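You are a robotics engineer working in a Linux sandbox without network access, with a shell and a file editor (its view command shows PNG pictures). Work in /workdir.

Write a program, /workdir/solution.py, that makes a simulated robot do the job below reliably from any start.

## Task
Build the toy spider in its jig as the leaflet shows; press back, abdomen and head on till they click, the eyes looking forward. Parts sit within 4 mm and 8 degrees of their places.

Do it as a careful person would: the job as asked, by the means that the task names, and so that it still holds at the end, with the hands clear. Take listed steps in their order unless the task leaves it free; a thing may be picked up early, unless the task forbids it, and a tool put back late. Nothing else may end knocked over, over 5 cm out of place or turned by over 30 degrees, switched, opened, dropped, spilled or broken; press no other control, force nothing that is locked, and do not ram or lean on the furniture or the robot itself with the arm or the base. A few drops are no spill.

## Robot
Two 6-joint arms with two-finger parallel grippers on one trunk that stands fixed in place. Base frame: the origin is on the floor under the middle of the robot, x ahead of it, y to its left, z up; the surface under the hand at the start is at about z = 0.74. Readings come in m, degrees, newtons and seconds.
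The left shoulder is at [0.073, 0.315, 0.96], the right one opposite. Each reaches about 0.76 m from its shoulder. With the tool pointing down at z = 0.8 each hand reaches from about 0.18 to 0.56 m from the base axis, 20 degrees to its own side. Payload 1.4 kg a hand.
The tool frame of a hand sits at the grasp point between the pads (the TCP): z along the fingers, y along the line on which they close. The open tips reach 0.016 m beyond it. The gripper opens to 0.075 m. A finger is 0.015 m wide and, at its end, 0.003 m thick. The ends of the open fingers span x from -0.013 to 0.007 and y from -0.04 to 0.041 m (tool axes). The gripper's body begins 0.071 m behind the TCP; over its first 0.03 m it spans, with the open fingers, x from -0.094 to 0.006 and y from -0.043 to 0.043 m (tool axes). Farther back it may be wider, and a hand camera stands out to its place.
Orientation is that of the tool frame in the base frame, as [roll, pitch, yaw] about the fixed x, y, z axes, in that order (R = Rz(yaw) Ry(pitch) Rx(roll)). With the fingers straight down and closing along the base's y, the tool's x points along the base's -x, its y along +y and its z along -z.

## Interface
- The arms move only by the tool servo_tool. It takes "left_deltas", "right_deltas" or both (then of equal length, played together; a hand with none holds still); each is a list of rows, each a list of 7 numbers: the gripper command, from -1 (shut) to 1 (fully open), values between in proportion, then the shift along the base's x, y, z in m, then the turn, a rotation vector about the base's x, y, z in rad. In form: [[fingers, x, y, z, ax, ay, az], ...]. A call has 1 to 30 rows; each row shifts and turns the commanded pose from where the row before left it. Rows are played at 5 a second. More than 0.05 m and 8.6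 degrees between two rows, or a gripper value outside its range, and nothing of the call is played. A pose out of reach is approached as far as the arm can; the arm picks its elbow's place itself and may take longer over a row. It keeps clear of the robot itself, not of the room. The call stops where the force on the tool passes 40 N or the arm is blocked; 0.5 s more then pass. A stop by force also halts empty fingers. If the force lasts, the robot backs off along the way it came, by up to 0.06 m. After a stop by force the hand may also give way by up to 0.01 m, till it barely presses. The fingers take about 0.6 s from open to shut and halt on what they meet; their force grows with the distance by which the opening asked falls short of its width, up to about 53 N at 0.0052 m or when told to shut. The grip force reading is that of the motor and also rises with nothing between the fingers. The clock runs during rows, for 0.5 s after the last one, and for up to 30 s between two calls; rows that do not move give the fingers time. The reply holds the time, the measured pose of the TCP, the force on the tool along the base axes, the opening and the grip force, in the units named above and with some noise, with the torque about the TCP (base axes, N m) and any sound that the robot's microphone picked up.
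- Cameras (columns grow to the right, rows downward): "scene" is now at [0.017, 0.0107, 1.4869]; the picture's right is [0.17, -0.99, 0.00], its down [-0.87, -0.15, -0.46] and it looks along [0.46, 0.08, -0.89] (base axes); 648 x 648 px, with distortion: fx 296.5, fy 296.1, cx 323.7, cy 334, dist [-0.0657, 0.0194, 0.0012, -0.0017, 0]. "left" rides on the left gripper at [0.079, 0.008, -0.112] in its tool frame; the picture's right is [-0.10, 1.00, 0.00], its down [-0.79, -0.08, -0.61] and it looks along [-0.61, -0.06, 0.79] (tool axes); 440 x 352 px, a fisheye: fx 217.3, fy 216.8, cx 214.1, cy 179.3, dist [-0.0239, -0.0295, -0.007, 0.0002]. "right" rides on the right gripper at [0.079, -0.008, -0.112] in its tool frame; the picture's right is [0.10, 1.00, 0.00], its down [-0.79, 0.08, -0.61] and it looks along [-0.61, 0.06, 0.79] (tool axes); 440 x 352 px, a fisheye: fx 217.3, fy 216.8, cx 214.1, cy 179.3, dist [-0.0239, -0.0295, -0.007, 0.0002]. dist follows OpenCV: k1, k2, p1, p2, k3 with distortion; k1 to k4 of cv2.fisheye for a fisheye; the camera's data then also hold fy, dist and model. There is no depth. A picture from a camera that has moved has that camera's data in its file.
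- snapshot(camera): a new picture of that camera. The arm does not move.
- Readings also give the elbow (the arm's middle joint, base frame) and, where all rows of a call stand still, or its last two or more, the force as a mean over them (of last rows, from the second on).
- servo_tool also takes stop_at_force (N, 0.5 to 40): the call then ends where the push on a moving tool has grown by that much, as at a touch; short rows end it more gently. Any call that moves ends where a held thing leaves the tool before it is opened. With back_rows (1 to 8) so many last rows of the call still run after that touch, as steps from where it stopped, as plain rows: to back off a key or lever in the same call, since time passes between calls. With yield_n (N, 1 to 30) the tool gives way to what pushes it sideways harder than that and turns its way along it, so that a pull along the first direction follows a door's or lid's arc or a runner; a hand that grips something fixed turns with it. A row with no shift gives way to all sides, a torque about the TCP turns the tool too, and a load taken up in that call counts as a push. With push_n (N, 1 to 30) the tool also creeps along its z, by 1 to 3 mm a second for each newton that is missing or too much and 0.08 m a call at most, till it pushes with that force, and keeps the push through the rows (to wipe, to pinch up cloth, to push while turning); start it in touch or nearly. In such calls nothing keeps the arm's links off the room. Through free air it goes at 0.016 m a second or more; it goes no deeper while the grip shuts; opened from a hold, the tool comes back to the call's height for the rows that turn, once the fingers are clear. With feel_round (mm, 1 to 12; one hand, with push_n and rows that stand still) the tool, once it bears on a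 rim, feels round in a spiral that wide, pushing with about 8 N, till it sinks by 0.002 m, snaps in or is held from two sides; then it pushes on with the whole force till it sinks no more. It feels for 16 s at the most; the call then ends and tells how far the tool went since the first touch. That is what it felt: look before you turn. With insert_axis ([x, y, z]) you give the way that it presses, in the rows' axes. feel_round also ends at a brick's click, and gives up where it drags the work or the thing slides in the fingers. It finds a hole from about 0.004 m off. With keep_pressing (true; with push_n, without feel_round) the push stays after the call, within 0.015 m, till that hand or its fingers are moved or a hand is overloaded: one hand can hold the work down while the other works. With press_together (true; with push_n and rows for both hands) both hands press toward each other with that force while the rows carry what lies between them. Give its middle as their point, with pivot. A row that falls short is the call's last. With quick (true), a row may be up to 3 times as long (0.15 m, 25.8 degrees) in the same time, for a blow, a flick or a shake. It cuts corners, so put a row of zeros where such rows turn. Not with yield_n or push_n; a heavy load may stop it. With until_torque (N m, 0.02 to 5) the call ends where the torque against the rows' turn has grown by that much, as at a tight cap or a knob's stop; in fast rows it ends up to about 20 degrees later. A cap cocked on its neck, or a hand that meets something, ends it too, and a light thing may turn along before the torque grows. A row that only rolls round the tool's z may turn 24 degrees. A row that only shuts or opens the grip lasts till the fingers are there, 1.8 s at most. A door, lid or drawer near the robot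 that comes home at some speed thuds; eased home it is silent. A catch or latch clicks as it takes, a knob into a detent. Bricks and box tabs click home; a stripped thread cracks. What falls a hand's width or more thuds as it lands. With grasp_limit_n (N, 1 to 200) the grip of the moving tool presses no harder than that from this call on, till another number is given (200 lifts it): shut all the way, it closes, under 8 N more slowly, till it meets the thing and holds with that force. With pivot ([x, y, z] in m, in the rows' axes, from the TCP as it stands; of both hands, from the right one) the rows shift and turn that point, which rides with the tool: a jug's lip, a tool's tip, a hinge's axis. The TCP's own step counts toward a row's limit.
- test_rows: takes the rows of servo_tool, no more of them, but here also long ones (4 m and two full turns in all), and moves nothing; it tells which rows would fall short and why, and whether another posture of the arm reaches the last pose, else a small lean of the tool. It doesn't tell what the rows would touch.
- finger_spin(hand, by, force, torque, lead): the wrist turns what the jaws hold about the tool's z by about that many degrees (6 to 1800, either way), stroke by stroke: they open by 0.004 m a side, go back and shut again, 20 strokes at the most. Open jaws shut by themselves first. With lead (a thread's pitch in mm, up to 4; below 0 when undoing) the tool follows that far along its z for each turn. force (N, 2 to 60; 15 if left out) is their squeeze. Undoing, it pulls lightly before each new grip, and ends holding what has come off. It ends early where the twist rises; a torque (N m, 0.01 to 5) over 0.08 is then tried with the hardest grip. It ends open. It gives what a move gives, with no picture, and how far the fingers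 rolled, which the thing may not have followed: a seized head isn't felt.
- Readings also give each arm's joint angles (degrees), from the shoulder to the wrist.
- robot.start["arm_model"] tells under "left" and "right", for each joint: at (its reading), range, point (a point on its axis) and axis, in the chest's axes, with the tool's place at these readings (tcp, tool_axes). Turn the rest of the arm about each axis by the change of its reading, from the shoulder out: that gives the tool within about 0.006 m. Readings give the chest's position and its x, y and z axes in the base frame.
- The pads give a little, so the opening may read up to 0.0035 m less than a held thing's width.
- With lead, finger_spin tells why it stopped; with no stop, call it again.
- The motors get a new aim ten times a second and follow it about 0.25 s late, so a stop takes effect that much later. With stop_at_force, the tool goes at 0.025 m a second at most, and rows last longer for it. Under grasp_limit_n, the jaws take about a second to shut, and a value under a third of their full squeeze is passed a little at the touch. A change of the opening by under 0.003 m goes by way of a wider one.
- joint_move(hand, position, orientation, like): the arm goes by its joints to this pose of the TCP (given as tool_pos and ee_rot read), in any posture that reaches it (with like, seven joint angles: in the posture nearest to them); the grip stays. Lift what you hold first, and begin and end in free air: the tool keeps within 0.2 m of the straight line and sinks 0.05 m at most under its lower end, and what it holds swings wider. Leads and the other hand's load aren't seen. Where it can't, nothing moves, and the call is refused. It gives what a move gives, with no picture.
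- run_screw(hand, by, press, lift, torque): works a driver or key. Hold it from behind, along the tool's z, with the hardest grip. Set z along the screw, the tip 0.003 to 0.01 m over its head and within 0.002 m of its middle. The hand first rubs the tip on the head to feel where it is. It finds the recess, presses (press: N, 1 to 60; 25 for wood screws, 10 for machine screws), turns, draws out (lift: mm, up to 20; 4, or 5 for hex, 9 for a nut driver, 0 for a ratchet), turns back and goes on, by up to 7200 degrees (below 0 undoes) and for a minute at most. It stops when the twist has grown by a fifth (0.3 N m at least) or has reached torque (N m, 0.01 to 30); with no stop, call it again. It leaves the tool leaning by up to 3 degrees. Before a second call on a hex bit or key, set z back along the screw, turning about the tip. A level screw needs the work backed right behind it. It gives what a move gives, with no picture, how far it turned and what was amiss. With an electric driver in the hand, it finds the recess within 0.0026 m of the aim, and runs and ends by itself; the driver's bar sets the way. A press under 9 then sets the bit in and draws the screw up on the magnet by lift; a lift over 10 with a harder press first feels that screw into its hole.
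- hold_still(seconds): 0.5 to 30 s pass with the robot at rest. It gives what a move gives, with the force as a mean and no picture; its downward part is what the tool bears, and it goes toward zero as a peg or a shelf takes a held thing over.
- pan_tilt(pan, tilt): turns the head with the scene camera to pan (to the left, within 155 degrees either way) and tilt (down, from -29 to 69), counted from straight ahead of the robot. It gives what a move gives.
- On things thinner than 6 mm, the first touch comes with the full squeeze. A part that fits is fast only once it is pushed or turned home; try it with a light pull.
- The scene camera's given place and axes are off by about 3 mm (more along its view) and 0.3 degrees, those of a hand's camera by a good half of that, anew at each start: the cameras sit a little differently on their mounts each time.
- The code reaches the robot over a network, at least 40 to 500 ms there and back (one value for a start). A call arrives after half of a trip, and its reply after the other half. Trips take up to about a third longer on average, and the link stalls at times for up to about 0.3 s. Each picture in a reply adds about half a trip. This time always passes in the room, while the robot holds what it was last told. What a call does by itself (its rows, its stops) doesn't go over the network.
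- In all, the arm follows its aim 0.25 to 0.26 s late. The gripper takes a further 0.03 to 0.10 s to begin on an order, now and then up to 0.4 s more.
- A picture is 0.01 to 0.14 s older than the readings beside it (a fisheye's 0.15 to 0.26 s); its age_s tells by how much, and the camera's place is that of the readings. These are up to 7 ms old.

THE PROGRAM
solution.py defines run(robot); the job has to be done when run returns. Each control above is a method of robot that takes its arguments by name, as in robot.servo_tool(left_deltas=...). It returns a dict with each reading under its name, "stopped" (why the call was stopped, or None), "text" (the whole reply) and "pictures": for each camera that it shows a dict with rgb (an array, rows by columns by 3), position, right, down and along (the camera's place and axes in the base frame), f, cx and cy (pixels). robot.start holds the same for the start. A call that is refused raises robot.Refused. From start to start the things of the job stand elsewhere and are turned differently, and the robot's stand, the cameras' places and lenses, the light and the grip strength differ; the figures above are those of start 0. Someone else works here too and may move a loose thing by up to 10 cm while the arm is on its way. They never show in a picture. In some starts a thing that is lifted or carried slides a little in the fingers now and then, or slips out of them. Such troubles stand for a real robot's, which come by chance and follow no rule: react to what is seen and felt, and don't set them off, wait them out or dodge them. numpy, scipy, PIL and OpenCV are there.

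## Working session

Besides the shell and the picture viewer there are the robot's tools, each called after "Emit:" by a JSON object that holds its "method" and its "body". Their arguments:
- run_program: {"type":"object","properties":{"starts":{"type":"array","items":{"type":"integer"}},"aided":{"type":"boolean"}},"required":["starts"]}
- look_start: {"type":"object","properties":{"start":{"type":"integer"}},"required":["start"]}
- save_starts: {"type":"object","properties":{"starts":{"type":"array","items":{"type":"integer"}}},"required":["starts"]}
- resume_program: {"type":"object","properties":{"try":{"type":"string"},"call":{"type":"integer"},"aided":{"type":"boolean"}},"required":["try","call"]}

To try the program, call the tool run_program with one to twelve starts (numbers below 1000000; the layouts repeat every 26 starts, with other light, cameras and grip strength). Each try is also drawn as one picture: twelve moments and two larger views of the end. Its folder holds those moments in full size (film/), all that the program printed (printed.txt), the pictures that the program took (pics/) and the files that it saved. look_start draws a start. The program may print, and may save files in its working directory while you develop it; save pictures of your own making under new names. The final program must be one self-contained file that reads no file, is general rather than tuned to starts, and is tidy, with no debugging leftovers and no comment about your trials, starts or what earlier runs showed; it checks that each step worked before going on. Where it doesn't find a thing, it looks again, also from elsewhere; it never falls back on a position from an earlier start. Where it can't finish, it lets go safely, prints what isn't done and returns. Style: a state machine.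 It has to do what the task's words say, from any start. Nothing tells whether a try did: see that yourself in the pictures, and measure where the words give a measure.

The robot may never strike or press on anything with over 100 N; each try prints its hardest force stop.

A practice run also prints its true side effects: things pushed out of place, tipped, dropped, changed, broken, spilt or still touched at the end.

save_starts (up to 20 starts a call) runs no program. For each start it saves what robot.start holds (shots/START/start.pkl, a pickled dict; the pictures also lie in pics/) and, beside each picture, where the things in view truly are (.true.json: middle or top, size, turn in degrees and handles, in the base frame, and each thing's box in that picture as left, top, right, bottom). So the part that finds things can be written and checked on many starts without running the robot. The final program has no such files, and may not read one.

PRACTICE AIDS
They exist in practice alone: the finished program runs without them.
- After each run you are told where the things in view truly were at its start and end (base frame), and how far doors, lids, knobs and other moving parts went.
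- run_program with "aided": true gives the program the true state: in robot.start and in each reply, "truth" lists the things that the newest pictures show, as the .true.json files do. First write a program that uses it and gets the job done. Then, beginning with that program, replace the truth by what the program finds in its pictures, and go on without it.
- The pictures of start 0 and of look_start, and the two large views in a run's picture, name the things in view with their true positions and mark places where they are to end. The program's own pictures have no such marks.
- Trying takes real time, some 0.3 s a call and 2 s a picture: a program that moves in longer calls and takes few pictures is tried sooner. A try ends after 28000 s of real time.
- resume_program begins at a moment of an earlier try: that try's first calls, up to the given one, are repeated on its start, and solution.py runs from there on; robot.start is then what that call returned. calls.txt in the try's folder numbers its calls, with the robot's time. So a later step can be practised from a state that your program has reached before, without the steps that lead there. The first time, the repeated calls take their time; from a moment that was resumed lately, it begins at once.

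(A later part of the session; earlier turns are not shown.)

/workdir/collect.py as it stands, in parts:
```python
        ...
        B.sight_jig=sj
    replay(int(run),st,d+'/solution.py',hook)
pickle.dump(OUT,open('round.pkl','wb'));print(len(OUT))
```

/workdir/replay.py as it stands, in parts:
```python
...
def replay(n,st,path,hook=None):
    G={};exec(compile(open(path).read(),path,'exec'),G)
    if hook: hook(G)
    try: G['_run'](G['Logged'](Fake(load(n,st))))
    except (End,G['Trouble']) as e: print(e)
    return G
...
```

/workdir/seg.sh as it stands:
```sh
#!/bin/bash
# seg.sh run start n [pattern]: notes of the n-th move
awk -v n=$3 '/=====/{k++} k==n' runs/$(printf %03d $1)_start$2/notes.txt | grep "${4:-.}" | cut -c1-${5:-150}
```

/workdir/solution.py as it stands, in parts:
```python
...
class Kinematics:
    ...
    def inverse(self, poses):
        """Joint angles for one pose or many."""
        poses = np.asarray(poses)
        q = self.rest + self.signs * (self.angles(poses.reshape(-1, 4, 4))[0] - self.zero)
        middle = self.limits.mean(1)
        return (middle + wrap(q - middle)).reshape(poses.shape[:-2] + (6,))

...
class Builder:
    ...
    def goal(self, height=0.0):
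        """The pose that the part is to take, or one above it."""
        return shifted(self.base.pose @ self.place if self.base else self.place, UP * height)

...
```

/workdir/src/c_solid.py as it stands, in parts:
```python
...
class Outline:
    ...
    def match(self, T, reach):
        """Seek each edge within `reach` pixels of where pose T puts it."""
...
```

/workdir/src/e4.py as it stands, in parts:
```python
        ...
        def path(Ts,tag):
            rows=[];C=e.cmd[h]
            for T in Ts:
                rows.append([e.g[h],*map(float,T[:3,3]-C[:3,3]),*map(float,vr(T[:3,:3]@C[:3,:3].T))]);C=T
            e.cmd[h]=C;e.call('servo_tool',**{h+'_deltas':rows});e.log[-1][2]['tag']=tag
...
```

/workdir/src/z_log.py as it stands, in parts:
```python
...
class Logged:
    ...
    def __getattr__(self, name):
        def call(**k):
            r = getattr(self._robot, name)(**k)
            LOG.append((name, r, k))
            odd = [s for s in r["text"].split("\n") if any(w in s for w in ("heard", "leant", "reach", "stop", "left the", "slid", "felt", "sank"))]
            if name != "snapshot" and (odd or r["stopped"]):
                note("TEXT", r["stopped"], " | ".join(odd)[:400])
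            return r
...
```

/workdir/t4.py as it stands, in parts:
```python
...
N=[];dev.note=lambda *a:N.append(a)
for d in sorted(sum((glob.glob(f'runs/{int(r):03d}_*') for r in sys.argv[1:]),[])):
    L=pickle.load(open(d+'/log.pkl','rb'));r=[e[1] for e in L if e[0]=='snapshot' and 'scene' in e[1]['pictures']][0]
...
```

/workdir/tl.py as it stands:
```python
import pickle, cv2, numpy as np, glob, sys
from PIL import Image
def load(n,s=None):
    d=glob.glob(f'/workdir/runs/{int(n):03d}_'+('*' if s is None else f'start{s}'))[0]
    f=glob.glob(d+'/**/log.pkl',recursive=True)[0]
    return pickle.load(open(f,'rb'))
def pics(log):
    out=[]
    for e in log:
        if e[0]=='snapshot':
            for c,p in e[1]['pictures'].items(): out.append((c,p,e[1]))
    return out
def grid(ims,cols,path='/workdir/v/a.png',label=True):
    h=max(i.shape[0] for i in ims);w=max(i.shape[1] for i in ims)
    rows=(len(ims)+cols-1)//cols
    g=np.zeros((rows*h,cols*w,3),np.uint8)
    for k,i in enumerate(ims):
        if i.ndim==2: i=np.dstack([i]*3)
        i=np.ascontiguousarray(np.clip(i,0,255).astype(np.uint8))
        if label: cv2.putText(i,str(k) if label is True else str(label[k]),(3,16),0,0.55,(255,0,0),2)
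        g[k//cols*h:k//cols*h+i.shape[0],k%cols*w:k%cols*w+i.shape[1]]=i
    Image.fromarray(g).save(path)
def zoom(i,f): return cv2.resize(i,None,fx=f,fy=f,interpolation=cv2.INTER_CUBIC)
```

Emit:
{"method": "run_program", "body": {"starts": [3,17,19,20,22,24], "aided": true}}

```text
start 3: the program ran to its end; ended at 649 s after 312 calls; force stops 0; side effects: none; picture: runs/015_start3/film.png
truly, at the start (base frame, m): short leg middle [0.368, 0.17, 0.775], turned 88.0 degrees; short leg middle [0.414, 0.169, 0.775], turned 88.0 degrees; long leg middle [0.46, 0.175, 0.777], turned 88.0 degrees; long leg middle [0.506, 0.174, 0.777], turned 88.0 degrees; short leg middle [0.473, -0.318, 0.775], turned -96.0 degrees; short leg middle [0.519, -0.323, 0.775], turned -96.0 degrees; long leg middle [0.564, -0.335, 0.777], turned -96.0 degrees; long leg middle [0.609, -0.34, 0.777], turned -96.0 degrees; spider back middle [0.318, 0.006, 0.752], turned 62.0 degrees; spider abdomen middle [0.34, -0.192, 0.764], turned -77.0 degrees; spider head middle [0.641, 0.053, 0.756], turned 146.0 degrees; bare tree middle [0.335, 0.57, 0.796], turned -90.0 degrees; house side middle [0.26, 0.57, 0.779], turned -90.0 degrees; window gable middle [0.41, 0.57, 0.811], turned -90.0 degrees; slotted block middle [0.335, 0.57, 0.748], turned -90.0 degrees; ball of twine middle [0.469, 0.35, 0.776], turned -67.0 degrees
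truly, at the end (base frame, m): short leg middle [0.49, 0.012, 0.775], turned 105.0 degrees; short leg middle [0.52, 0.012, 0.775], turned 75.0 degrees; long leg middle [0.457, 0.002, 0.777], turned 136.0 degrees; long leg middle [0.552, 0.002, 0.777], turned 44.0 degrees; short leg middle [0.52, -0.102, 0.775], turned -75.0 degrees; short leg middle [0.489, -0.102, 0.775], turned -105.0 degrees; long leg middle [0.552, -0.093, 0.777], turned -45.0 degrees; long leg middle [0.458, -0.094, 0.777], turned -135.0 degrees; spider back middle [0.505, -0.046, 0.78], turned 89.0 degrees; spider abdomen middle [0.565, -0.045, 0.782], turned -64.0 degrees; spider head middle [0.452, -0.045, 0.774], turned -90.0 degrees; house side middle [0.26, 0.57, 0.779], turned -90.0 degrees; bare tree middle [0.335, 0.57, 0.796], turned -90.0 degrees; window gable middle [0.41, 0.57, 0.811], turned -90.0 degrees; slotted block middle [0.335, 0.57, 0.748], turned -90.0 degrees; ball of twine middle [0.469, 0.35, 0.776], turned -67.0 degrees
The spider is built.

start 17: the program ran to its end; ended at 553 s after 297 calls; force stops 0; side effects: none; picture: runs/015_start17/film.png
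truly, at the start (base frame, m): short leg middle [0.387, 0.354, 0.775], turned 91.0 degrees; short leg middle [0.433, 0.355, 0.775], turned 91.0 degrees; long leg middle [0.479, 0.364, 0.777], turned 91.0 degrees; long leg middle [0.525, 0.365, 0.777], turned 91.0 degrees; short leg middle [0.433, -0.215, 0.775], turned -89.0 degrees; short leg middle [0.479, -0.215, 0.775], turned -89.0 degrees; long leg middle [0.526, -0.222, 0.777], turned -89.0 degrees; long leg middle [0.572, -0.221, 0.777], turned -89.0 degrees; spider back middle [0.62, 0.228, 0.752], turned 85.0 degrees; spider abdomen middle [0.518, -0.11, 0.764], turned -7.0 degrees; spider head middle [0.71, -0.217, 0.756], turned 88.0 degrees; treat insert middle [0.545, -0.49, 0.764], turned -80.0 degrees; leg block middle [0.456, 0.359, 0.751], turned -89.0 degrees; spider belly middle [0.559, 0.055, 0.762], turned -90.0 degrees; leg block middle [0.502, -0.218, 0.751], turned -89.0 degrees; party bucket middle [0.545, -0.725, 0.812], turned 180.0 degrees
truly, at the end (base frame, m): short leg middle [0.568, 0.113, 0.777], turned 75.0 degrees; short leg middle [0.536, 0.113, 0.778], turned 105.0 degrees; long leg middle [0.6, 0.102, 0.778], turned 45.0 degrees; long leg middle [0.503, 0.103, 0.78], turned 135.0 degrees; short leg middle [0.536, -0.003, 0.778], turned -105.0 degrees; short leg middle [0.568, -0.002, 0.777], turned -75.0 degrees; long leg middle [0.504, 0.007, 0.78], turned -135.0 degrees; long leg middle [0.6, 0.008, 0.778], turned -45.0 degrees; spider back middle [0.553, 0.055, 0.785], turned 60.0 degrees; spider abdomen middle [0.612, 0.055, 0.782], turned -11.0 degrees; spider head middle [0.499, 0.055, 0.78], turned -91.0 degrees; house side middle [0.31, 0.67, 0.779], turned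 -90.0 degrees; bare tree middle [0.385, 0.67, 0.796], turned -90.0 degrees; leg block middle [0.458, 0.361, 0.751], turned -89.0 degrees; slotted block middle [0.385, 0.67, 0.748], turned -90.0 degrees; window gable middle [0.46, 0.67, 0.811], turned -90.0 degrees
In state PICK: the fingers missed the head.
In state APPROACH: the right arm was held up on its way.
In state APPROACH: the right arm was held up on its way.
The spider is built.

start 19: the program ran to its end; ended at 667 s after 302 calls; force stops 0; side effects: none; picture: runs/015_start19/film.png
truly, at the start (base frame, m): short leg middle [0.437, 0.298, 0.775], turned 93.0 degrees; short leg middle [0.483, 0.301, 0.775], turned 93.0 degrees; long leg middle [0.528, 0.311, 0.777], turned 93.0 degrees; long leg middle [0.574, 0.314, 0.777], turned 93.0 degrees; short leg middle [0.492, -0.299, 0.775], turned -109.0 degrees; short leg middle [0.536, -0.314, 0.775], turned -109.0 degrees; long leg middle [0.577, -0.337, 0.777], turned -109.0 degrees; long leg middle [0.62, -0.352, 0.777], turned -109.0 degrees; spider back middle [0.573, 0.172, 0.752], turned 83.0 degrees; spider abdomen middle [0.335, -0.04, 0.764], turned -143.0 degrees; spider head middle [0.229, -0.143, 0.756], turned -14.0 degrees; house side middle [0.26, 0.62, 0.779], turned -90.0 degrees; bare tree middle [0.335, 0.62, 0.796], turned -90.0 degrees; window gable middle [0.41, 0.62, 0.811], turned -90.0 degrees; slotted block middle [0.335, 0.62, 0.748], turned -90.0 degrees; ball of twine middle [0.513, 0.444, 0.776], turned -82.0 degrees
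truly, at the end (base frame, m): short leg middle [0.521, 0.062, 0.775], turned 75.0 degrees; short leg middle [0.49, 0.062, 0.775], turned 106.0 degrees; long leg middle [0.458, 0.053, 0.777], turned 135.0 degrees; long leg middle [0.553, 0.052, 0.777], turned 45.0 degrees; short leg middle [0.52, -0.052, 0.775], turned -76.0 degrees; short leg middle [0.49, -0.052, 0.775], turned -105.0 degrees; long leg middle [0.553, -0.043, 0.777], turned -46.0 degrees; long leg middle [0.458, -0.043, 0.777], turned -135.0 degrees; spider back middle [0.505, 0.005, 0.781], turned 41.0 degrees; spider abdomen middle [0.335, -0.04, 0.764], turned -143.0 degrees; spider head middle [0.229, -0.143, 0.756], turned -14.0 degrees; bare tree middle [0.335, 0.62, 0.796], turned -90.0 degrees; house side middle [0.26, 0.62, 0.779], turned -90.0 degrees; window gable middle [0.41, 0.62, 0.811], turned -90.0 degrees; slotted block middle [0.335, 0.62, 0.748], turned -90.0 degrees; ball of twine middle [0.513, 0.444, 0.776], turned -82.0 degrees
In state APPROACH: the abdomen is not seen where it was.
The abdomen is not to be found.
Not seen in place: the spider's abdomen, the spider's head.

start 20: the program ran to its end; ended at 666 s after 311 calls; force stops 0; side effects: none; picture: runs/015_start20/film.png
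truly, at the start (base frame, m): short leg middle [0.379, 0.4, 0.775], turned 93.0 degrees; short leg middle [0.425, 0.403, 0.775], turned 93.0 degrees; long leg middle [0.471, 0.413, 0.777], turned 93.0 degrees; long leg middle [0.517, 0.415, 0.777], turned 93.0 degrees; short leg middle [0.477, -0.174, 0.775], turned -77.0 degrees; short leg middle [0.522, -0.164, 0.775], turned -77.0 degrees; long leg middle [0.569, -0.161, 0.777], turned -77.0 degrees; long leg middle [0.613, -0.151, 0.777], turned -77.0 degrees; spider back middle [0.537, 0.286, 0.752], turned -22.0 degrees; spider abdomen middle [0.325, -0.062, 0.764], turned -104.0 degrees; spider head middle [0.652, 0.034, 0.756], turned -84.0 degrees; house side middle [0.26, 0.72, 0.779], turned -90.0 degrees; treat insert middle [0.495, -0.44, 0.764], turned -80.0 degrees; bare tree middle [0.335, 0.72, 0.796], turned -90.0 degrees; slotted block middle [0.335, 0.72, 0.748], turned -90.0 degrees; window gable middle [0.41, 0.72, 0.811], turned -90.0 degrees
truly, at the end (base frame, m): short leg middle [0.49, 0.162, 0.775], turned 106.0 degrees; short leg middle [0.52, 0.162, 0.775], turned 76.0 degrees; long leg middle [0.458, 0.152, 0.777], turned 135.0 degrees; long leg middle [0.553, 0.152, 0.777], turned 45.0 degrees; short leg middle [0.521, 0.048, 0.775], turned -75.0 degrees; short leg middle [0.49, 0.048, 0.775], turned -105.0 degrees; long leg middle [0.458, 0.057, 0.777], turned -135.0 degrees; long leg middle [0.553, 0.058, 0.777], turned -45.0 degrees; spider back middle [0.505, 0.105, 0.781], turned -118.0 degrees; spider abdomen middle [0.565, 0.105, 0.782], turned -95.0 degrees; spider head middle [0.452, 0.105, 0.774], turned -89.0 degrees; leg block middle [0.448, 0.408, 0.751], turned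 -87.0 degrees; ball of twine middle [0.492, 0.547, 0.776], turned -93.0 degrees; treat insert middle [0.495, -0.44, 0.764], turned -80.0 degrees; bare tree middle [0.335, 0.72, 0.796], turned -90.0 degrees; window gable middle [0.41, 0.72, 0.811], turned -90.0 degrees
The spider is built.

start 22: the program ran to its end; ended at 596 s after 298 calls; force stops 0; side effects: none; picture: runs/015_start22/film.png
truly, at the start (base frame, m): short leg middle [0.322, 0.261, 0.775], turned 77.0 degrees; short leg middle [0.367, 0.251, 0.775], turned 77.0 degrees; long leg middle [0.414, 0.248, 0.777], turned 77.0 degrees; long leg middle [0.459, 0.238, 0.777], turned 77.0 degrees; short leg middle [0.454, -0.299, 0.775], turned -80.0 degrees; short leg middle [0.499, -0.29, 0.775], turned -80.0 degrees; long leg middle [0.546, -0.29, 0.777], turned -80.0 degrees; long leg middle [0.591, -0.282, 0.777], turned -80.0 degrees; spider back middle [0.642, -0.032, 0.752], turned -6.0 degrees; spider abdomen middle [0.305, -0.149, 0.764], turned 80.0 degrees; spider head middle [0.258, -0.252, 0.756], turned -91.0 degrees; leg block middle [0.39, 0.25, 0.751], turned -103.0 degrees; spider belly middle [0.509, -0.045, 0.762], turned -90.0 degrees; treat insert middle [0.495, -0.59, 0.764], turned -80.0 degrees; leg block middle [0.523, -0.29, 0.751], turned -80.0 degrees
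truly, at the end (base frame, m): short leg middle [0.49, 0.012, 0.775], turned 105.0 degrees; short leg middle [0.521, 0.011, 0.775], turned 75.0 degrees; long leg middle [0.553, 0.002, 0.777], turned 44.0 degrees; long leg middle [0.458, 0.002, 0.777], turned 134.0 degrees; short leg middle [0.49, -0.102, 0.775], turned -106.0 degrees; short leg middle [0.52, -0.102, 0.775], turned -75.0 degrees; long leg middle [0.553, -0.093, 0.777], turned -45.0 degrees; long leg middle [0.458, -0.092, 0.777], turned -135.0 degrees; spider back middle [0.505, -0.045, 0.781], turned 35.0 degrees; spider abdomen middle [0.565, -0.045, 0.782], turned 77.0 degrees; spider head middle [0.452, -0.045, 0.774], turned -89.0 degrees; house side middle [0.26, 0.57, 0.779], turned -90.0 degrees; bare tree middle [0.335, 0.57, 0.796], turned -90.0 degrees; window gable middle [0.41, 0.57, 0.811], turned -90.0 degrees; slotted block middle [0.335, 0.57, 0.748], turned -90.0 degrees; ball of twine middle [0.527, 0.396, 0.776], turned -101.0 degrees
The spider is built.

start 24: the program ran to its end; ended at 736 s after 395 calls; force stops 8, the hardest at 50 N; side effects: none; picture: runs/015_start24/film.png
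truly, at the start (base frame, m): short leg middle [0.398, 0.208, 0.775], turned 126.0 degrees; short leg middle [0.435, 0.235, 0.775], turned 126.0 degrees; long leg middle [0.468, 0.268, 0.777], turned 126.0 degrees; long leg middle [0.505, 0.295, 0.777], turned 126.0 degrees; short leg middle [0.492, -0.264, 0.775], turned -79.0 degrees; short leg middle [0.537, -0.256, 0.775], turned -79.0 degrees; long leg middle [0.584, -0.255, 0.777], turned -79.0 degrees; long leg middle [0.629, -0.246, 0.777], turned -79.0 degrees; spider back middle [0.689, 0.142, 0.752], turned 58.0 degrees; spider abdomen middle [0.352, -0.016, 0.764], turned -18.0 degrees; spider head middle [0.355, -0.306, 0.756], turned -171.0 degrees; leg block middle [0.452, 0.251, 0.751], turned -54.0 degrees; spider belly middle [0.559, 0.005, 0.762], turned -90.0 degrees; treat insert middle [0.545, -0.54, 0.764], turned -80.0 degrees; leg block middle [0.56, -0.255, 0.751], turned -79.0 degrees
truly, at the end (base frame, m): short leg middle [0.54, 0.061, 0.778], turned 106.0 degrees; short leg middle [0.571, 0.062, 0.777], turned 76.0 degrees; long leg middle [0.508, 0.051, 0.781], turned 136.0 degrees; long leg middle [0.604, 0.051, 0.779], turned 44.0 degrees; short leg middle [0.573, -0.054, 0.777], turned -75.0 degrees; short leg middle [0.542, -0.054, 0.779], turned -104.0 degrees; long leg middle [0.511, -0.046, 0.782], turned -132.0 degrees; long leg middle [0.606, -0.042, 0.779], turned -44.0 degrees; spider back middle [0.557, 0.004, 0.784], turned 2.0 degrees; spider abdomen middle [0.617, 0.005, 0.783], turned -22.0 degrees; spider head middle [0.504, 0.003, 0.781], turned -88.0 degrees; house side middle [0.31, 0.62, 0.779], turned -90.0 degrees; slotted block middle [0.385, 0.62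, 0.748], turned -90.0 degrees; window gable middle [0.46, 0.62, 0.811], turned -90.0 degrees; treat insert middle [0.545, -0.54, 0.764], turned -80.0 degrees; ball of twine middle [0.571, 0.433, 0.776], turned -65.0 degrees
In state AIM: the right hand did not get where it should.
In state AIM: the right hand did not get where it should.
The spider is built.
```

```bash
cd /workdir && python3 summ.py 15 | cut -c1-1500; cat show.py | head -20
```

```text
17 t=547  | shLr27. | shLr32. | shRr41. | shRr51. | loRr41. | loRS37. | loLr31. | loLr46. | baL25. | abL40. | heR~54 | heR~54 <c235 None right hand out of reach, approached as far as the arm c> [c236 p78 the fingers missed the head] | heR57 <c239 None right hand out of reach, approached as far as the arm c> [c239 p78 the right arm was held up on its way] <c241 None right hand out of reach, approached as far as the arm c> | heR57 <c242 None right hand out of reach, approached as far as the arm c> [c242 p78 the right arm was held up on its way] <c244 None right hand out of reach, approached as far as the arm c> | heR57 | heR~45 | heR~45 | heL20 | heL15. <c293 None heard: pop> 
   => n=10 backz=0.785 worst mm,yaw,tilt=[4.2 1.  6. ]
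19 t=662  | shLr23. | shLr27. | shRr23. | shRr27. | loRr27. | loRr31. | loLr27. | loLr27. | baL20. | abR30 [c211 p70 the abdomen is not seen where it was] 
   => n=10 backz=0.781 worst mm,yaw,tilt=[268.2  76.    0. ]
20 t=658  | shLr15. | shLr15. | shRr41. | shRr51. | loRr36. | loRS38....... | loLr18. | loLr14. | baL5. | abL30. | heR51.... 
   => n=10 backz=0.781 worst mm,yaw,tilt=[0.8 1.  3. ]
22 t=590  | baR~45 | shLr32. | shLF25. | shRr23. | shRr23. | loRr22. | loRr27. | loLr31. | loLF15.. | baR20. | abR30 | abR30. | heR15. 
   => n=10 backz=0.781 worst mm,yaw,tilt=[1.1 1.  0. ]
24 t=731  | shLr32. | shRr37. | shRr37. | shRr41. | loRr36. | loRS39....... | loLr36. | loRr60...... <c258 stopped in row 9 (right hand): the force on the tool passed > <c259 stopped in row 8 (right hand): the force on the tool passed > <c260 stopped in row 9 (right hand): the force on the tool passed > [c260 p85 the right hand did not get where it should] <c261 None stops so far: 3, the hardest at 49 N> <c262 None stops so far: 3, the hardest at 49 N> <c264 stopped in row 14 (right hand): the force on the tool passed> <c266 stopped in row 9 (right hand): the force on the tool passed > <c268 stopped in row 9 (right hand): the force on the tool passed > <c269 stopped in row 9 (right hand): the force on the tool passed > <c270 stopped in row 9 (right hand): the force on the tool passed > [c270 p88 the right hand did not get where it should] <c271 None stops so far: 8, the hardest at 50 N> <c272 None stops so far: 8, the hardest at 50 N> <c273 None stops so far: 8, the hardest at 50 N> <c275 None stops so far: 8, the hardest at 50 N> <c276 None stops so far: 8, the hardest at 50 N> <c277 None stops so far: 8, the hardest at 50 N> <c278 None stops so far: 8, the hardest at 50 N> <c279 None stops so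 far: 8, the hardest at 50 N> <c280 None stops so far: 8, the hardest at 50 N> <c281 None stops so far: 8, the hardest at 50 N> <c282 None stops so far: 8, the hardest at 50 N> <c283 None stops so far: 8, the hardest at 50 N> <c284 None stops so far: 8, the hardest at 50 N> <c286 None s
   => n=10 backz=0.784 worst mm,yaw,tilt=[5.8 3.  6. ]
3 t=641  | shLr32. | shRr27. | shRr23. | shRr23. | loRr22. | loRr27. | loLr31. | loRr51.... | baR20. | abR30. | heL~45 | heL25.. <c308 None heard: pop> 
   => n=10 backz=0.78 worst mm,yaw,tilt=[1.4 1.  3. ]
"""show.py run start pic[,pic..] [zoom [w h [cx cy]]] [raw]"""
from tl import *
raw='raw' in sys.argv;a=[x for x in sys.argv if x!='raw']
n,s=int(a[1]),int(a[2]);idx=[int(x) for x in a[3].split(',')];f=float(a[4]) if len(a)>4 else 1.5
L=load(n,s);P=pics(L);TR=pickle.load(open(f'/workdir/runs/{n:03d}_start{s}/traces.pkl','rb'));ims=[]
for i in idx:
    rgb=P[i][1]['rgb'];im=zoom((255*(rgb/255.)**.75).astype(np.uint8),f)
    for uv,ok in ({t[1]:t[2:] for t in TR if t[0]==i%len(P)}.values() if not raw else []):
        for p,k in zip(uv,ok): cv2.circle(im,tuple(np.round((p+.5)*f-.5).astype(int)),int(f>2.5),(0,255,255) if k else (255,0,0),-1)
    if len(a)>6:
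        w,h=int(a[5]),int(a[6]);cx,cy=(int(a[7]),int(a[8])) if len(a)>8 else (214,140)
        im=im[max(0,int((cy-h/2)*f)):int((cy+h/2)*f),max(0,int((cx-w/2)*f)):int((cx+w/2)*f)]
    ims.append(im)
grid(ims,max(1,min(len(ims),int(1700//ims[0].shape[1]))),label=idx)
```

```bash
cd /workdir && sed -i 's/"heard", "leant", "reach", "stop", /"heard", "leant", "reach", "stopped", /' src/z_log.py && ./seg.sh 15 24 8 "" 135 | grep -v "stops so far\|miss \|STATE" | head -75
```

```text
c205 p68 ===== long leg right True 26 14.00 60.42
c208 p69 loose 0.94 rack [ 1.1  1.8 -5.2 -1.1 -0.2 -0.3] part [ 8.6 -1.2  0.   0.   0.  -1.1] 
c208 p69 loose 0.98 long leg [ 0.2  0.1 -0.1 -0.   0.  -0. ] part [-0.5 -0.5  0.4  1.  -1.6  0.7] TRUE d[-6.6 -3.6 -0.5] z0.777 dyaw 1 
c209 p69 settle [ 1.7  0.7 -1.4  0.2 -0.2 -0.3] 1.80
c210 p70 loose 0.95 rack [-0.1 -0.1  0.8  0.1 -0.1 -0. ] part [-1.2  0.6  0.  -0.   0.   0.1] 
c210 p70 loose 0.97 long leg [0.1 0.  0.  0.  0.  0. ] part [-0.2 -0.3  0.4  1.2 -2.2  1.1] TRUE d[-5.3 -4.1 -0.4] z0.777 dyaw -0 tilt 
c211 p70 settle [-0.1  0.4  1.   0.2  0.   0.2] 2.20
c211 p70 MISS 0.62
c212 p70 at grasp [-0.4 -0.1 -0.2  0.1 -0.1 -0. ] 1.30
c213 p70 closed 13.30 1.67
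c215 p71 held 0.98 [-1.5 -0.8 -1.4 -2.2  0.1  2.9] 13.30
c215 p71 lifted TRUE d[-3.7 -6.1 -1.7] z0.793 dyaw -1 tilt 2
c215 p71 loose 0.95 rack [ 0.6  0.2 -1.6  0.3  0.2 -0. ] part [-0.4  3.4  0.   0.  -0.   0.1] 
c217 p72 held 0.96 [-1.7 -0.8 -1.2 -2.   0.4  3. ] 13.30
c217 p72 jig 0.92 0.81 [-6.9 -3.   3.   0.5  0.1  0.4] belly [ 0.4  0.1 -0.3]
c217 p72 load [ 3.6  8.9 76.6  0.4 -0.6 -0. ] TRUE d[-2.1 -3.5 -1.4] z0.853 dyaw -1 tilt 3
c218 p72 settle [ 0.4  0.6  0.9  0.1 -0.1 -0.1] 1.40
c219 p73 held 0.91 [-1.9 -0.7 -1.  -2.   0.9  2.9] 13.30
c219 p73 jig 0.90 0.84 [-1.2  1.5  1.9 -0.5  0.1 -0. ] belly [ 1.2  0.4 -0.6]
c219 p73 load [ 1.8  1.7 16.1  1.   0.5  0.5] TRUE d[-1.1 -2.9 -1.1] z0.792 dyaw -1 tilt 3
c220 p73 settle [ 0.1 -0.4  0.3 -0.3 -0.2  0.2] 1.30
c220 p73 MISS 0.67
c221 p73 PECK 0 9.74 6.59
c222 p74 held 0.91 [-2.9 -0.3 -0.7 -0.1  4.5  2.3] 13.30
c222 p74 jig 0.90 0.78 [ 0.5 -0.4  0.7  0.3 -0.   0.2] belly [ 0.9  0.5 -0.4]
c222 p74 load [-0.7 -1.  11.2  2.8  1.3 -0.6] TRUE d[-1.2 -4.  -1.6] z0.786 dyaw -0 tilt 4
c224 p74 settle [ 0.2 -0.2 -0.3  0.1 -0.3 -0.1] 1.80
c225 p75 held 0.89 [-4.1 -0.2  0.3  0.1  6.6  1.8] 13.30
c225 p75 jig 0.93 0.82 [-0.4 -0.4 -0.7 -0.2  0.1 -0.1] belly [ 1.2  0.4 -0.6]
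c225 p75 load [ 0.2  1.1 15.1  2.5  0.5  0.6] TRUE d[-1.9 -3.4 -1. ] z0.791 dyaw -0 tilt 2
c226 p75 settle [-0.8  0.  -1.1  0.1  0.3 -0. ] 2.60
c227 p75 settle [ 0.3  0.9  2.1  0.1 -0.2 -0.1] 2.00
c228 p75 settle [-0.5 -0.3 -0.9 -0.3 -0.   0.1] 1.90
c228 p75 MISS 0.78
c229 p75 PECK 1 10.65 5.23
c230 p76 held 0.93 [-4.8  0.   0.9  0.9  8.4  1.4] 13.30
c230 p76 jig 0.88 0.78 [ 0.2 -0.2  0.7  0.2  0.   0.1] belly [ 1.   0.5 -0.4]
c230 p76 load [-0.  -3.7 11.8  0.6  0.5 -0.3] TRUE d[-2.2 -3.7 -0.7] z0.788 dyaw -0 tilt 1
c232 p76 settle [ 0.1  0.5  0.2  0.3 -0.1  0.2] 2.20
c233 p77 held 0.89 [-5.5  0.1  1.5  1.2  9.6  1.1] 13.30
c233 p77 jig 0.89 0.71 [-0.5  0.9 -0.6 -0.1  0.   0. ] belly [ 1.   0.4 -0.5]
c233 p77 load [ 0.1 -0.9 14.7  1.5  0.6  0. ] TRUE d[-2.2 -3.8 -1.6] z0.79 dyaw 0 tilt 1
c234 p77 settle [-0.3  0.   0.3 -0.1 -0.   0.1] 3.00
c234 p77 MISS 0.27
c235 p77 PECK 2 10.42 5.74
c236 p78 held 0.90 [-5.7  0.6  1.2  3.1 12.   0.5] 13.30
c236 p78 jig 0.87 0.61 [-0.2 -0.2  0.7  0.  -0.1  0. ] belly [ 1.2  0.3 -0.7]
c236 p78 load [-0.5 -1.4 11.8  1.4  1.5 -0.6] TRUE d[-1.6 -3.2 -1. ] z0.787 dyaw 1 tilt 2
c238 p78 settle [-0.4 -0.1 -0.3  0.1 -0.1 -0.2] 1.80
c239 p79 held 0.91 [-5.9  0.5  1.4  2.7 12.3  0. ] 13.30
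c239 p79 jig 0.91 0.60 [ 0.1 -0.3 -0.6 -0.   0.1 -0.1] belly [ 1.2  0.3 -0.8]
c239 p79 load [-0.3  0.8 14.9  0.4  0.2  0.7] TRUE d[-2.2 -3.7 -1.1] z0.791 dyaw 0 tilt 2
c240 p79 settle [-0.  -0.3  0.5  0.  -0.  -0.1] 2.90
c240 p79 MISS 0.40
c241 p79 PECK 3 10.05 6.50
c242 p80 held 0.92 [-6.1  0.7  1.4  3.8 14.5 -0.8] 13.30
c242 p80 jig 0.90 0.64 [-0.2  0.1  0.5  0.1 -0.3  0.1] belly [ 1.3  0.5 -0.9]
c242 p80 load [ 0.3  1.2 11.3  1.3  1.5  0.3] TRUE d[-1.9 -3.9 -0.6] z0.787 dyaw 1 tilt 2
c244 p80 settle [-0.3  0.3  0.2  0.  -0.2  0.1] 1.90
c245 p81 held 0.89 [-6.4  0.7  1.6  3.7 15.  -1. ] 13.30
c245 p81 jig 0.89 0.63 [-0.2  0.1 -0.5 -0.1  0.1  0. ] belly [ 1.1  0.3 -0.8]
c245 p81 load [-0.1 -0.2 14.3  0.7 -0.1  0. ] TRUE d[-1.3 -4.  -0.6] z0.791 dyaw 1 tilt 2
c245 p81 MISS 0.33
c246 p81 PECK 4 10.65 5.94
c247 p82 held 0.94 [-6.7  0.8  1.9  4.1 16.2 -1.3] 13.30
c247 p82 jig 0.92 0.71 [ 0.5  0.1  0.5  0.2 -0.2  0.1] belly [ 1.1  0.6 -0.3]
c247 p82 load [-0.8 -2.6 11.5  0.1  0.9 -0.3] TRUE d[-2.  -4.3 -1.2] z0.787 dyaw 1 tilt 3
c249 p82 settle [-1.8 -1.2 -2.4 -0.4  0.3  0. ] 2.20
c250 p83 held 0.90 [-6.8  0.8  2.1  3.9 16.3 -1.4] 13.30
c250 p83 jig 0.83 0.63 [-0.1 -0.3 -0.  -0.1  0.1 -0.4] belly [ 1.1  0.3 -1. ]
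c250 p83 load [-1.  -5.  17.5 -0.3 -0.   0.5] TRUE d[-2.1 -4.4 -0.8] z0.794 dyaw 0 tilt 3
c251 p83 settle [-0.6 -0.5 -2.1 -0.2  0.6 -0. ] 2.80
c252 p83 settle [-0.1 -0.2 -1.8  0.1  0.1 -0.1] 5.90
c252 p83 MISS 0.79
c253 p83 PECK 5 15.61 10.18
```

```bash
cd /workdir && ./seg.sh 15 24 8 "" 135 | grep -v "stops so far\|miss \|STATE\|TEXT" | tail -n +76 | grep "held\|jig\|TROUB\|PECK\|FIT\|hunt\|FOUND" | head -30; python3 show.py 15 24 73,74,76,83,85,88 1.25
```

```text
c254 p84 held 0.91 [-7.4  1.1  2.3  4.6 20.9 -3.2] 13.30
c254 p84 jig 0.77 0.60 [-0.   0.7  0.5  0.4 -0.4  0.7] belly [1.  0.7 0.2]
c257 p85 held 0.88 [-7.4  0.8  2.7  3.6 20.6 -3.3] 13.30
c257 p85 jig 0.90 0.72 [ 1.3 -2.3  1.3 -0.1  0.1 -0.5] belly [ 0.9  0.5 -0.3]
c260 p85 TROUBLE the right hand did not get where it should
c263 p86 held 0.97 [-7.4  0.6  2.6  2.8 20.3 -3.6] 13.30
c263 p86 jig 0.67 0.83 [-4.8  0.3 -0.9 -0.4  0.6  0.3] belly [ 0.1 -0.1 -0.5]
c265 p87 held 0.91 [-7.2  0.6  2.4  3.  20.1 -3.5] 13.30
c265 p87 jig 0.89 0.71 [ 4.6 -1.  -1.2  0.3 -0.6 -0.3] belly [ 1.   0.3 -0.6]
c267 p88 held 0.94 [-7.6  0.8  2.9  3.2 20.8 -3.6] 13.30
c267 p88 jig 0.87 0.52 [-0.2 -0.1  0.1 -0.   0.   0.2] belly [ 1.   0.4 -0.5]
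c270 p88 TROUBLE the right hand did not get where it should
c274 p89 held 0.98 [-7.4  0.6  2.6  2.7 20.  -3.6] 13.30
c288 p91 hunt [(0.72, 0.61, 50), (0.71, 0.62, 48), (0.68, 0.62, 44), (0.64, 0.57, 48), (0.49, 0.38, 60)]
c288 p91 FOUND 49.83 0.00 TRUE d[12.9  0.3 11.5] z0.745 dyaw -13 tilt 86
```

View /workdir/v/a.png

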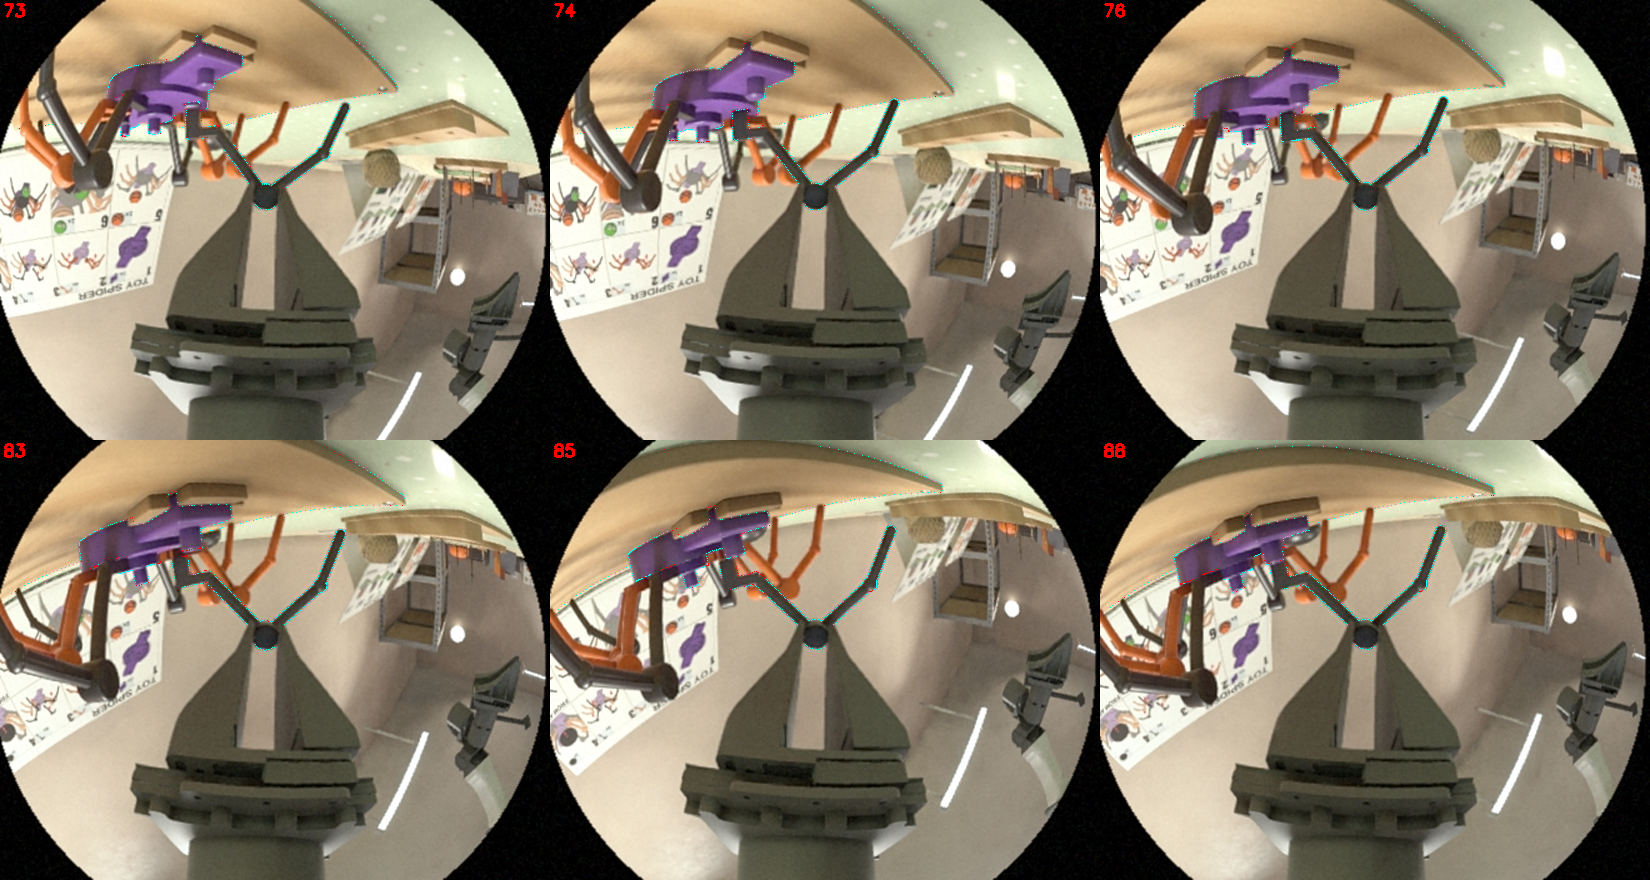

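```bash
cd /workdir && for r in 11 12 14 15; do python3 summ.py $r; done | grep -o "| \(sh\|lo\)[LR][rFS][0-9]*\.\+" | python3 -c "
import sys,re,collections
D=collections.defaultdict(list)
for l in sys.stdin:
    m=re.match(r'\| (..)(.)(.)(\d+)(\.+)',l);D[m[3],int(m[4])//10*10].append(len(m[5]))
for k in sorted(D): print(k,len(D[k]),[x for x in D[k] if x>1])
"; python3 summ.py 15 | grep "^24" | sed 's/<[^>]*>//g' | cut -c250-; grep -n "=====\|FITTED\| jig \|PRESS " runs/015_start24/notes.txt | sed -n '/p91/,$p' | cut -c1-150 | head -70
```

```text
('F', 10) 3 [2]
('F', 20) 1 []
('S', 30) 9 [7, 4, 15, 8, 2, 7, 7]
('S', 40) 6 [2, 2]
('S', 50) 1 [2]
('r', 10) 31 [2]
('r', 20) 52 []
('r', 30) 49 []
('r', 40) 25 []
('r', 50) 18 [4, 4, 4]
('r', 60) 5 [7, 7, 6]
S59  | loRr31   | loLr46            .       | baL40         .    | abL40          .       | heR20         .             
571:c288 p91 ===== long leg right True 44 6.00 40.96
577:c290 p92 ===== long leg right True 54 6.00 58.88
583:c292 p93 ===== long leg right True 15 14.00 31.22
590:c295 p94 ===== long leg left True 26 14.00 45.71
615:c308 p98 jig 0.96 0.71 [-1.3 -3.4  1.1  0.1 -0.8 -0.2] belly [ 0.5 -0.1  0.4]
621:c310 p99 jig 0.94 0.69 [ 0.3  2.   0.  -0.1 -0.2 -0.1] belly [ 0.5 -0.1  0.5]
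633:c314 p100 jig 0.97 0.76 [-0.2  0.5  0.   0.1  0.   0. ] belly [0.3 0.2 0.1]
638:c317 p101 jig 0.96 0.75 [-0.1  0.9 -0.4 -0.   0.1  0.2] belly [0.3 0.1 0.1]
639:c317 p101 FITTED long leg 0.85 [ 0.5 -0.2 -0.8 -0.5 -0.4 -0.4] TRUE d[-3.  -4.1  1. ] z0.777 dyaw 0 tilt 0
646:c321 p102 jig 0.95 0.82 [ 1.5 -3.4  3.4 -0.3  0.1 -0.6] belly [0.2 0.3 0. ]
647:c321 p102 FITTED short leg 0.95 [ 0.2 -0.4  0.5  0.4 -1.  -0.2] TRUE d[-2.1 -4.3 -0.7] z0.775 dyaw -1 tilt 0
648:c321 p102 FITTED short leg 0.93 [ 0.2 -0.2  0.6 -0.1 -1.1  0.4] TRUE d[-1.  -3.6 -0.9] z0.775 dyaw -0 tilt 0
649:c321 p102 FITTED long leg 0.81 [0.  0.2 0.3 0.3 0.4 0.1] TRUE d[-2.4 -4.2 -1. ] z0.777 dyaw -0 tilt 0
650:c321 p102 FITTED long leg 0.95 [ 0.7 -0.6  0.1 -0.4 -1.2 -1.2] TRUE d[-1.  -4.1 -0.9] z0.777 dyaw -1 tilt 0
651:c321 p102 FITTED short leg 0.96 [ 0.3 -0.   0.3  0.2  0.7 -1.4] TRUE d[-2.  -5.6 -0.3] z0.775 dyaw 1 tilt 0
652:c321 p102 FITTED short leg 0.95 [ 0.4 -0.6 -0.  -1.  -0.7  0.2] TRUE d[-2.4 -5.4 -0.6] z0.775 dyaw -0 tilt 0
653:c321 p102 FITTED long leg 0.94 [ 0.4 -0.4  0.3 -1.  -0.8  1.8] TRUE d[-2.5 -5.3 -0.8] z0.777 dyaw 0 tilt 0
654:c321 p102 FITTED long leg 0.91 [ 0.3 -0.   0.2 -0.1 -1.2  0.5] TRUE d[-1.4 -5.7 -1.2] z0.777 dyaw -1 tilt 0
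657:c321 p102 ===== back left True 27 56.00 39.99
680:c332 p106 jig 0.90 0.73 [-0.   2.1 -0.8  0.4  0.6  0.2] belly [-0.2 -0.3  0.3]
686:c334 p107 jig 0.85 0.66 [-0.  -2.1  1.  -0.1  0.1 -0.2] belly [-0.1 -0.5 -0.7]
692:c335 p107 STATE PRESS t=622
694:c336 p107 PRESS 0 3.00 1.36 1.49
696:c337 p107 PRESS 0 0.00 -0.44 3.21
700:c340 p108 jig 0.85 0.73 [ 0.1  0.6 -1.3  0.1  0.1  0.1] belly [-0.  -0.7 -0.3]
701:c340 p108 FITTED back 0.86 [ 0.2  0.1 -0.8 -0.5 -0.3 -0. ] TRUE d[-2.1 -4.5  0.8] z0.781 dyaw -29 tilt 0
704:c340 p108 ===== abdomen left True 24 50.00 40.00
727:c351 p112 jig 0.85 0.72 [ 0.3  1.6 -0.9 -0.2  0.2  0.1] belly [ 0.   0.2 -0.3]
733:c353 p113 jig 0.87 0.68 [-0.8 -1.7 -0.   0.1 -0.  -0.1] belly [ 0.3 -0.2  0.1]
741:c355 p113 STATE PRESS t=661
743:c356 p113 PRESS 0 3.00 5.32 5.87
745:c357 p113 PRESS 0 0.00 0.23 2.97
747:c358 p113 PRESS 0 -3.00 -1.37 5.98
752:c362 p114 jig 0.76 0.71 [ 0.2  0.7 -1.  -0.   0.1 -0.1] belly [ 0.4 -0.7  0.1]
753:c362 p114 FITTED abdomen 0.84 [-0.1  0.4 -0.2 -0.1 -0.5  0. ] TRUE d[-2.1 -4.8  0.2] z0.782 dyaw 67 tilt 0
757:c363 p114 ===== head right True 11 34.00 20.00
782:c374 p118 jig 0.95 0.79 [ 0.5  5.4 -7.7 -1.  -1.4 -0.4] belly [ 0.7 -0.2  0.3]
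788:c376 p119 jig 0.94 0.73 [-0.4 -0.1  0.4  0.1  0.1  0. ] belly [0.2 0.1 0.2]
794:c377 p119 STATE PRESS t=705
796:c378 p119 PRESS 0 3.00 5.35 6.12
798:c379 p119 PRESS 0 0.00 0.05 3.31
800:c380 p119 PRESS 0 -3.00 -1.45 6.53
805:c384 p120 jig 0.91 0.69 [-0.1 -1.  -1.5  0.2  0.1  0.1] belly [ 0.1 -0.4  0.2]
806:c384 p120 FITTED head 0.87 [-1.  -0.8  0.5 -0.8 -0.3 -0.1] TRUE d[-1.  -3.9 -1.1] z0.774 dyaw 1 tilt 0
812:c387 p121 jig 0.85 0.47 [ 0.4  0.7  1.2  0.4 -0.1  0. ] belly [1.9 1.  0.2]
813:c387 p121 FITTED short leg 0.93 [ 0.5 -0.4  2.8 -1.8  2.   0.7] TRUE d[-4.  -6.2  0.8] z0.778 dyaw 0 tilt 4
814:c387 p121 FITTED short leg 0.94 [ 0.6 -0.6  2.4 -1.8  3.4  0.4] TRUE d[-3.9 -5.2  1.1] z0.777 dyaw 0 tilt 4
815:c387 p121 FITTED long leg 0.92 [ 0.4 -0.2  4.  -0.8  0.2  1.7] TRUE d[-3.4 -5.8 -0.1] z0.781 dyaw -1 tilt 3
816:c387 p121 FITTED long leg 0.95 [ 0.5 -0.5  1.7  1.4  2.3 -2.2] TRUE d[-3.9 -4.9  0.5] z0.779 dyaw 1 tilt 3
817:c387 p121 FITTED short leg 0.82 [ 0.2 -1.8  4.3  2.5  1.6 -0.7] TRUE d[-1.2 -6.2 -0.7] z0.777 dyaw 1 tilt 4
818:c387 p121 FITTED short leg 0.79 [-0.2 -2.1  4.9  2.5  1.4  1. ] TRUE d[-2.6 -5.7  0.3] z0.779 dyaw -0 tilt 3
819:c387 p121 FITTED long leg 0.22 [ 1.1 -1.6  2.2  2.3  2.7 -0.6] TRUE d[-2.5 -8.1  2.3] z0.782 dyaw 3 tilt 3
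820:c387 p121 FITTED long leg 0.94 [ 0.6 -1.4  2.6 -1.5  3.4  0.9] TRUE d[-1.9 -5.7  0.2] z0.779 dyaw -0 tilt 6
821:c387 p121 FITTED abdomen 0.83 [ 0.3 -1.  -0.3  0.5  1.9 -0. ] TRUE d[-2.9 -4.9  1.3] z0.783 dyaw 68 tilt 3
822:c387 p121 FITTED back 0.60 [ 0.9 -1.1  1.   0.2  1.5 -0. ] TRUE d[-3.1 -5.9  2. ] z0.784 dyaw -28 tilt 3
823:c387 p121 FITTED head 0.88 [-0.4 -3.   4.8 -0.8  2.5  0.2] TRUE d[-2.2 -5.   1.7] z0.781 dyaw 2 tilt 3
827:c390 p122 jig 0.88 0.27 [-0.7  0.2 -0.  -0.5  0.  -0.1] belly [0.6 0.3 0.4]
828:c390 p122 FITTED long leg 0.89 [ 0.8 -0.3  5.3 -1.1  0.2  1.3] TRUE d[-2.5 -5.2 -1.2] z0.781 dyaw -1 tilt 3
829:c390 p122 FITTED short leg 0.71 [ 0.2 -1.1  4.8  2.2  2.8 -0.5] TRUE d[-0.6 -6.3 -1.1] z0.777 dyaw 0 tilt 4
830:c390 p122 FITTED short leg 0.82 [ 0.  -1.1  6.1  1.9  0.6  0.8] TRUE d[-1.4 -6.1 -1.2] z0.779 dyaw -0 tilt 3
831:c390 p122 FITTED long leg 0.89 [-0.1 -1.4  6.   2.4  2.3  2.9] TRUE d[-2.1 -5.6 -1.2] z0.782 dyaw -0 tilt 3
832:c390 p122 FITTED head 0.97 [-1.1 -2.   7.2  0.3  3.1  0.9] TRUE d[-0.4 -4.8 -0.7] z0.781 dyaw 1 tilt 3
836:c393 p123 jig 0.92 0.47 [ 0.9  0.3 -0.   0.7 -0.3  0.1] belly [ 2.3  1.2 -0.2]
837:c393 p123 FITTED long leg 0.93 [-0.3  0.3  3.4 -0.8  0.2  2. ] TRUE d[-3.2 -6.7  0.6] z0.781 dyaw -1 tilt 3
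838:c393 p123 FITTED short leg 0.85 [ 0.6 -1.6  2.8  1.5  2.7 -0.4] TRUE d[-2.1 -6.7  0.4] z0.777 dyaw 1 tilt 4
839:c393 p123 FITTED short leg 0.84 [ 0.9 -2.2  2.   0.6  2.6  0.6] TRUE d[-3.8 -6.4  1.8] z0.779 dyaw 1 tilt 3
840:c393 p123 FITTED long leg 0.63 [ 0.6 -1.  -2.3 -0.3  3.6  2.9] TRUE d[-4.4 -8.   4.9] z0.782 dyaw 0 tilt 3
841:c393 p123 FITTED head 0.92 [-0.5 -2.4  4.  -0.4  1.3 -0.2] TRUE d[-2.2 -6.1  2.4] z0.781 dyaw 2 tilt 3
```

```bash
cd /workdir && cat bias.py; cat replay.py
```

```text
from tl import *
import re
np.set_printoptions(precision=1,suppress=True,linewidth=200)
def vec(l,k=0): return np.array(re.findall(r'\[([^\]]*)\]',l)[k].split(),float)
rows=[]
for run in sys.argv[1:]:
  for d in sorted(glob.glob(f'runs/{int(run):03d}_*')):
    for n,seg in enumerate(open(d+'/notes.txt').read().split('=====')[1:]):
        L=seg.split('\n');w=L[0].split()
        if w[1]!='leg' or 'FITTED' not in seg: continue
        loads=[l for l in L if ' load ' in l];held=[l for l in L if ' held ' in l];pk=[l.split() for l in L if ' PECK ' in l]
        rows.append((w[-2],d[5:]+f'#{n+1}',w[0],w[2],w[4],float(w[-1]),len(pk),vec(loads[-1]),vec(held[0]),vec(held[-1]),vec([l for l in L if ' FITTED ' in l][0])))
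for k in('14.00','12.00','6.00'):
    R=[r for r in rows if r[0]==k]
    if not R: continue
    print(k,len(R),'pecks',np.bincount([r[6] for r in R]),'seated est',np.mean([r[7] for r in R],0),'sd',np.std([r[7] for r in R],0))
    for r in R:
        if r[6]>1 or k!='14.00': print('  ',*r[1:5],round(r[5]),*r[6:10])
from tl import *
class End(BaseException): pass
class Fake:
    class Refused(Exception): pass
    def __init__(s,log): s.log=log;s.i=0;s.start=log[0][1]
    def __getattr__(s,name):
        def call(**k):
            s.i+=1
            if s.i>=len(s.log) or s.log[s.i][0]!=name: raise End(f'diverged at {s.i} of {len(s.log)}')
            return s.log[s.i][1]
        return call
def replay(n,st,path,hook=None):
    G={};exec(compile(open(path).read(),path,'exec'),G)
    if hook: hook(G)
    try: G['_run'](G['Logged'](Fake(load(n,st))))
    except (End,G['Trouble']) as e: print(e)
    return G
if __name__=='__main__':
    OBS={}
    for n,st in((8,9),(9,11),(9,15)):
        def hook(G):
            old=G['outline_of']
            def oo(p,t,scene,most=500):
                if most==500:
                    C=G['inv'](p.pose);OBS[n,st,p.number,t.shape.name]=(C@t.pose,[(x.shape.name,C@x.pose) for x in scene if x is not t],[T for _,T in p.hidden_by],p.pose)
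                return old(p,t,scene,most)
            G['outline_of']=oo
        replay(n,st,f'runs/{n:03d}_start{st}/sol.py',hook)
    pickle.dump(OBS,open('obs.pkl','wb'))
    import collections;print(collections.Counter(k[3] for k in OBS))
```

```bash
cd /workdir && cat > pecks.py <<'EOF'
"""pecks.py RUN..: replay and store believed tab-tip track per insertion -> runs/X/pecks.pkl"""
from replay import *
import os,multiprocessing as mp
def one(d):
    if os.path.exists(d+'/pecks.pkl'): return
    R=[]
    def hook(G):
        B=G['Builder'];init=B.__init__;S={}
        def i2(s,r): init(s,r);S['b']=s
        B.__init__=i2;old=G['note']
        def note(*a):
            old(*a);b=S.get('b')
            if a[0]=='=====': R.append(dict(head=a,ev=[]))
            if a[0] in('MISS','PECK','deeper','home','again','load','PRESS') and b.arm.held and b.base:
                R[-1]['ev'].append(dict(k=a[0],part=b.part.pose,goal=b.goal(),tool=b.arm.pose,read=b.arm.read,cmd=b.arm.command,mount=b.arm.mount,base=b.arm.kin.base,push=b.arm.push,q=b.arm.joints,qc=b.arm.kin.inverse(b.arm.command),tries=b.tries,c=len(G['LOG'])-1))
        G['note']=note;G['print']=lambda *a:None
    n,s=d[5:].split('_start');replay(int(n),int(s),d+'/solution.py',hook);pickle.dump(R,open(d+'/pecks.pkl','wb'))
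if __name__=='__main__':
    mp.Pool(2).map(one,sorted(sum((glob.glob(f'runs/{int(r):03d}_*') for r in sys.argv[1:]),[])),1)
EOF
time OMP_NUM_THREADS=1 OPENBLAS_NUM_THREADS=1 python3 pecks.py 14 15
```

```text
real	3m15.210s
user	6m24.492s
sys	0m1.957s
```

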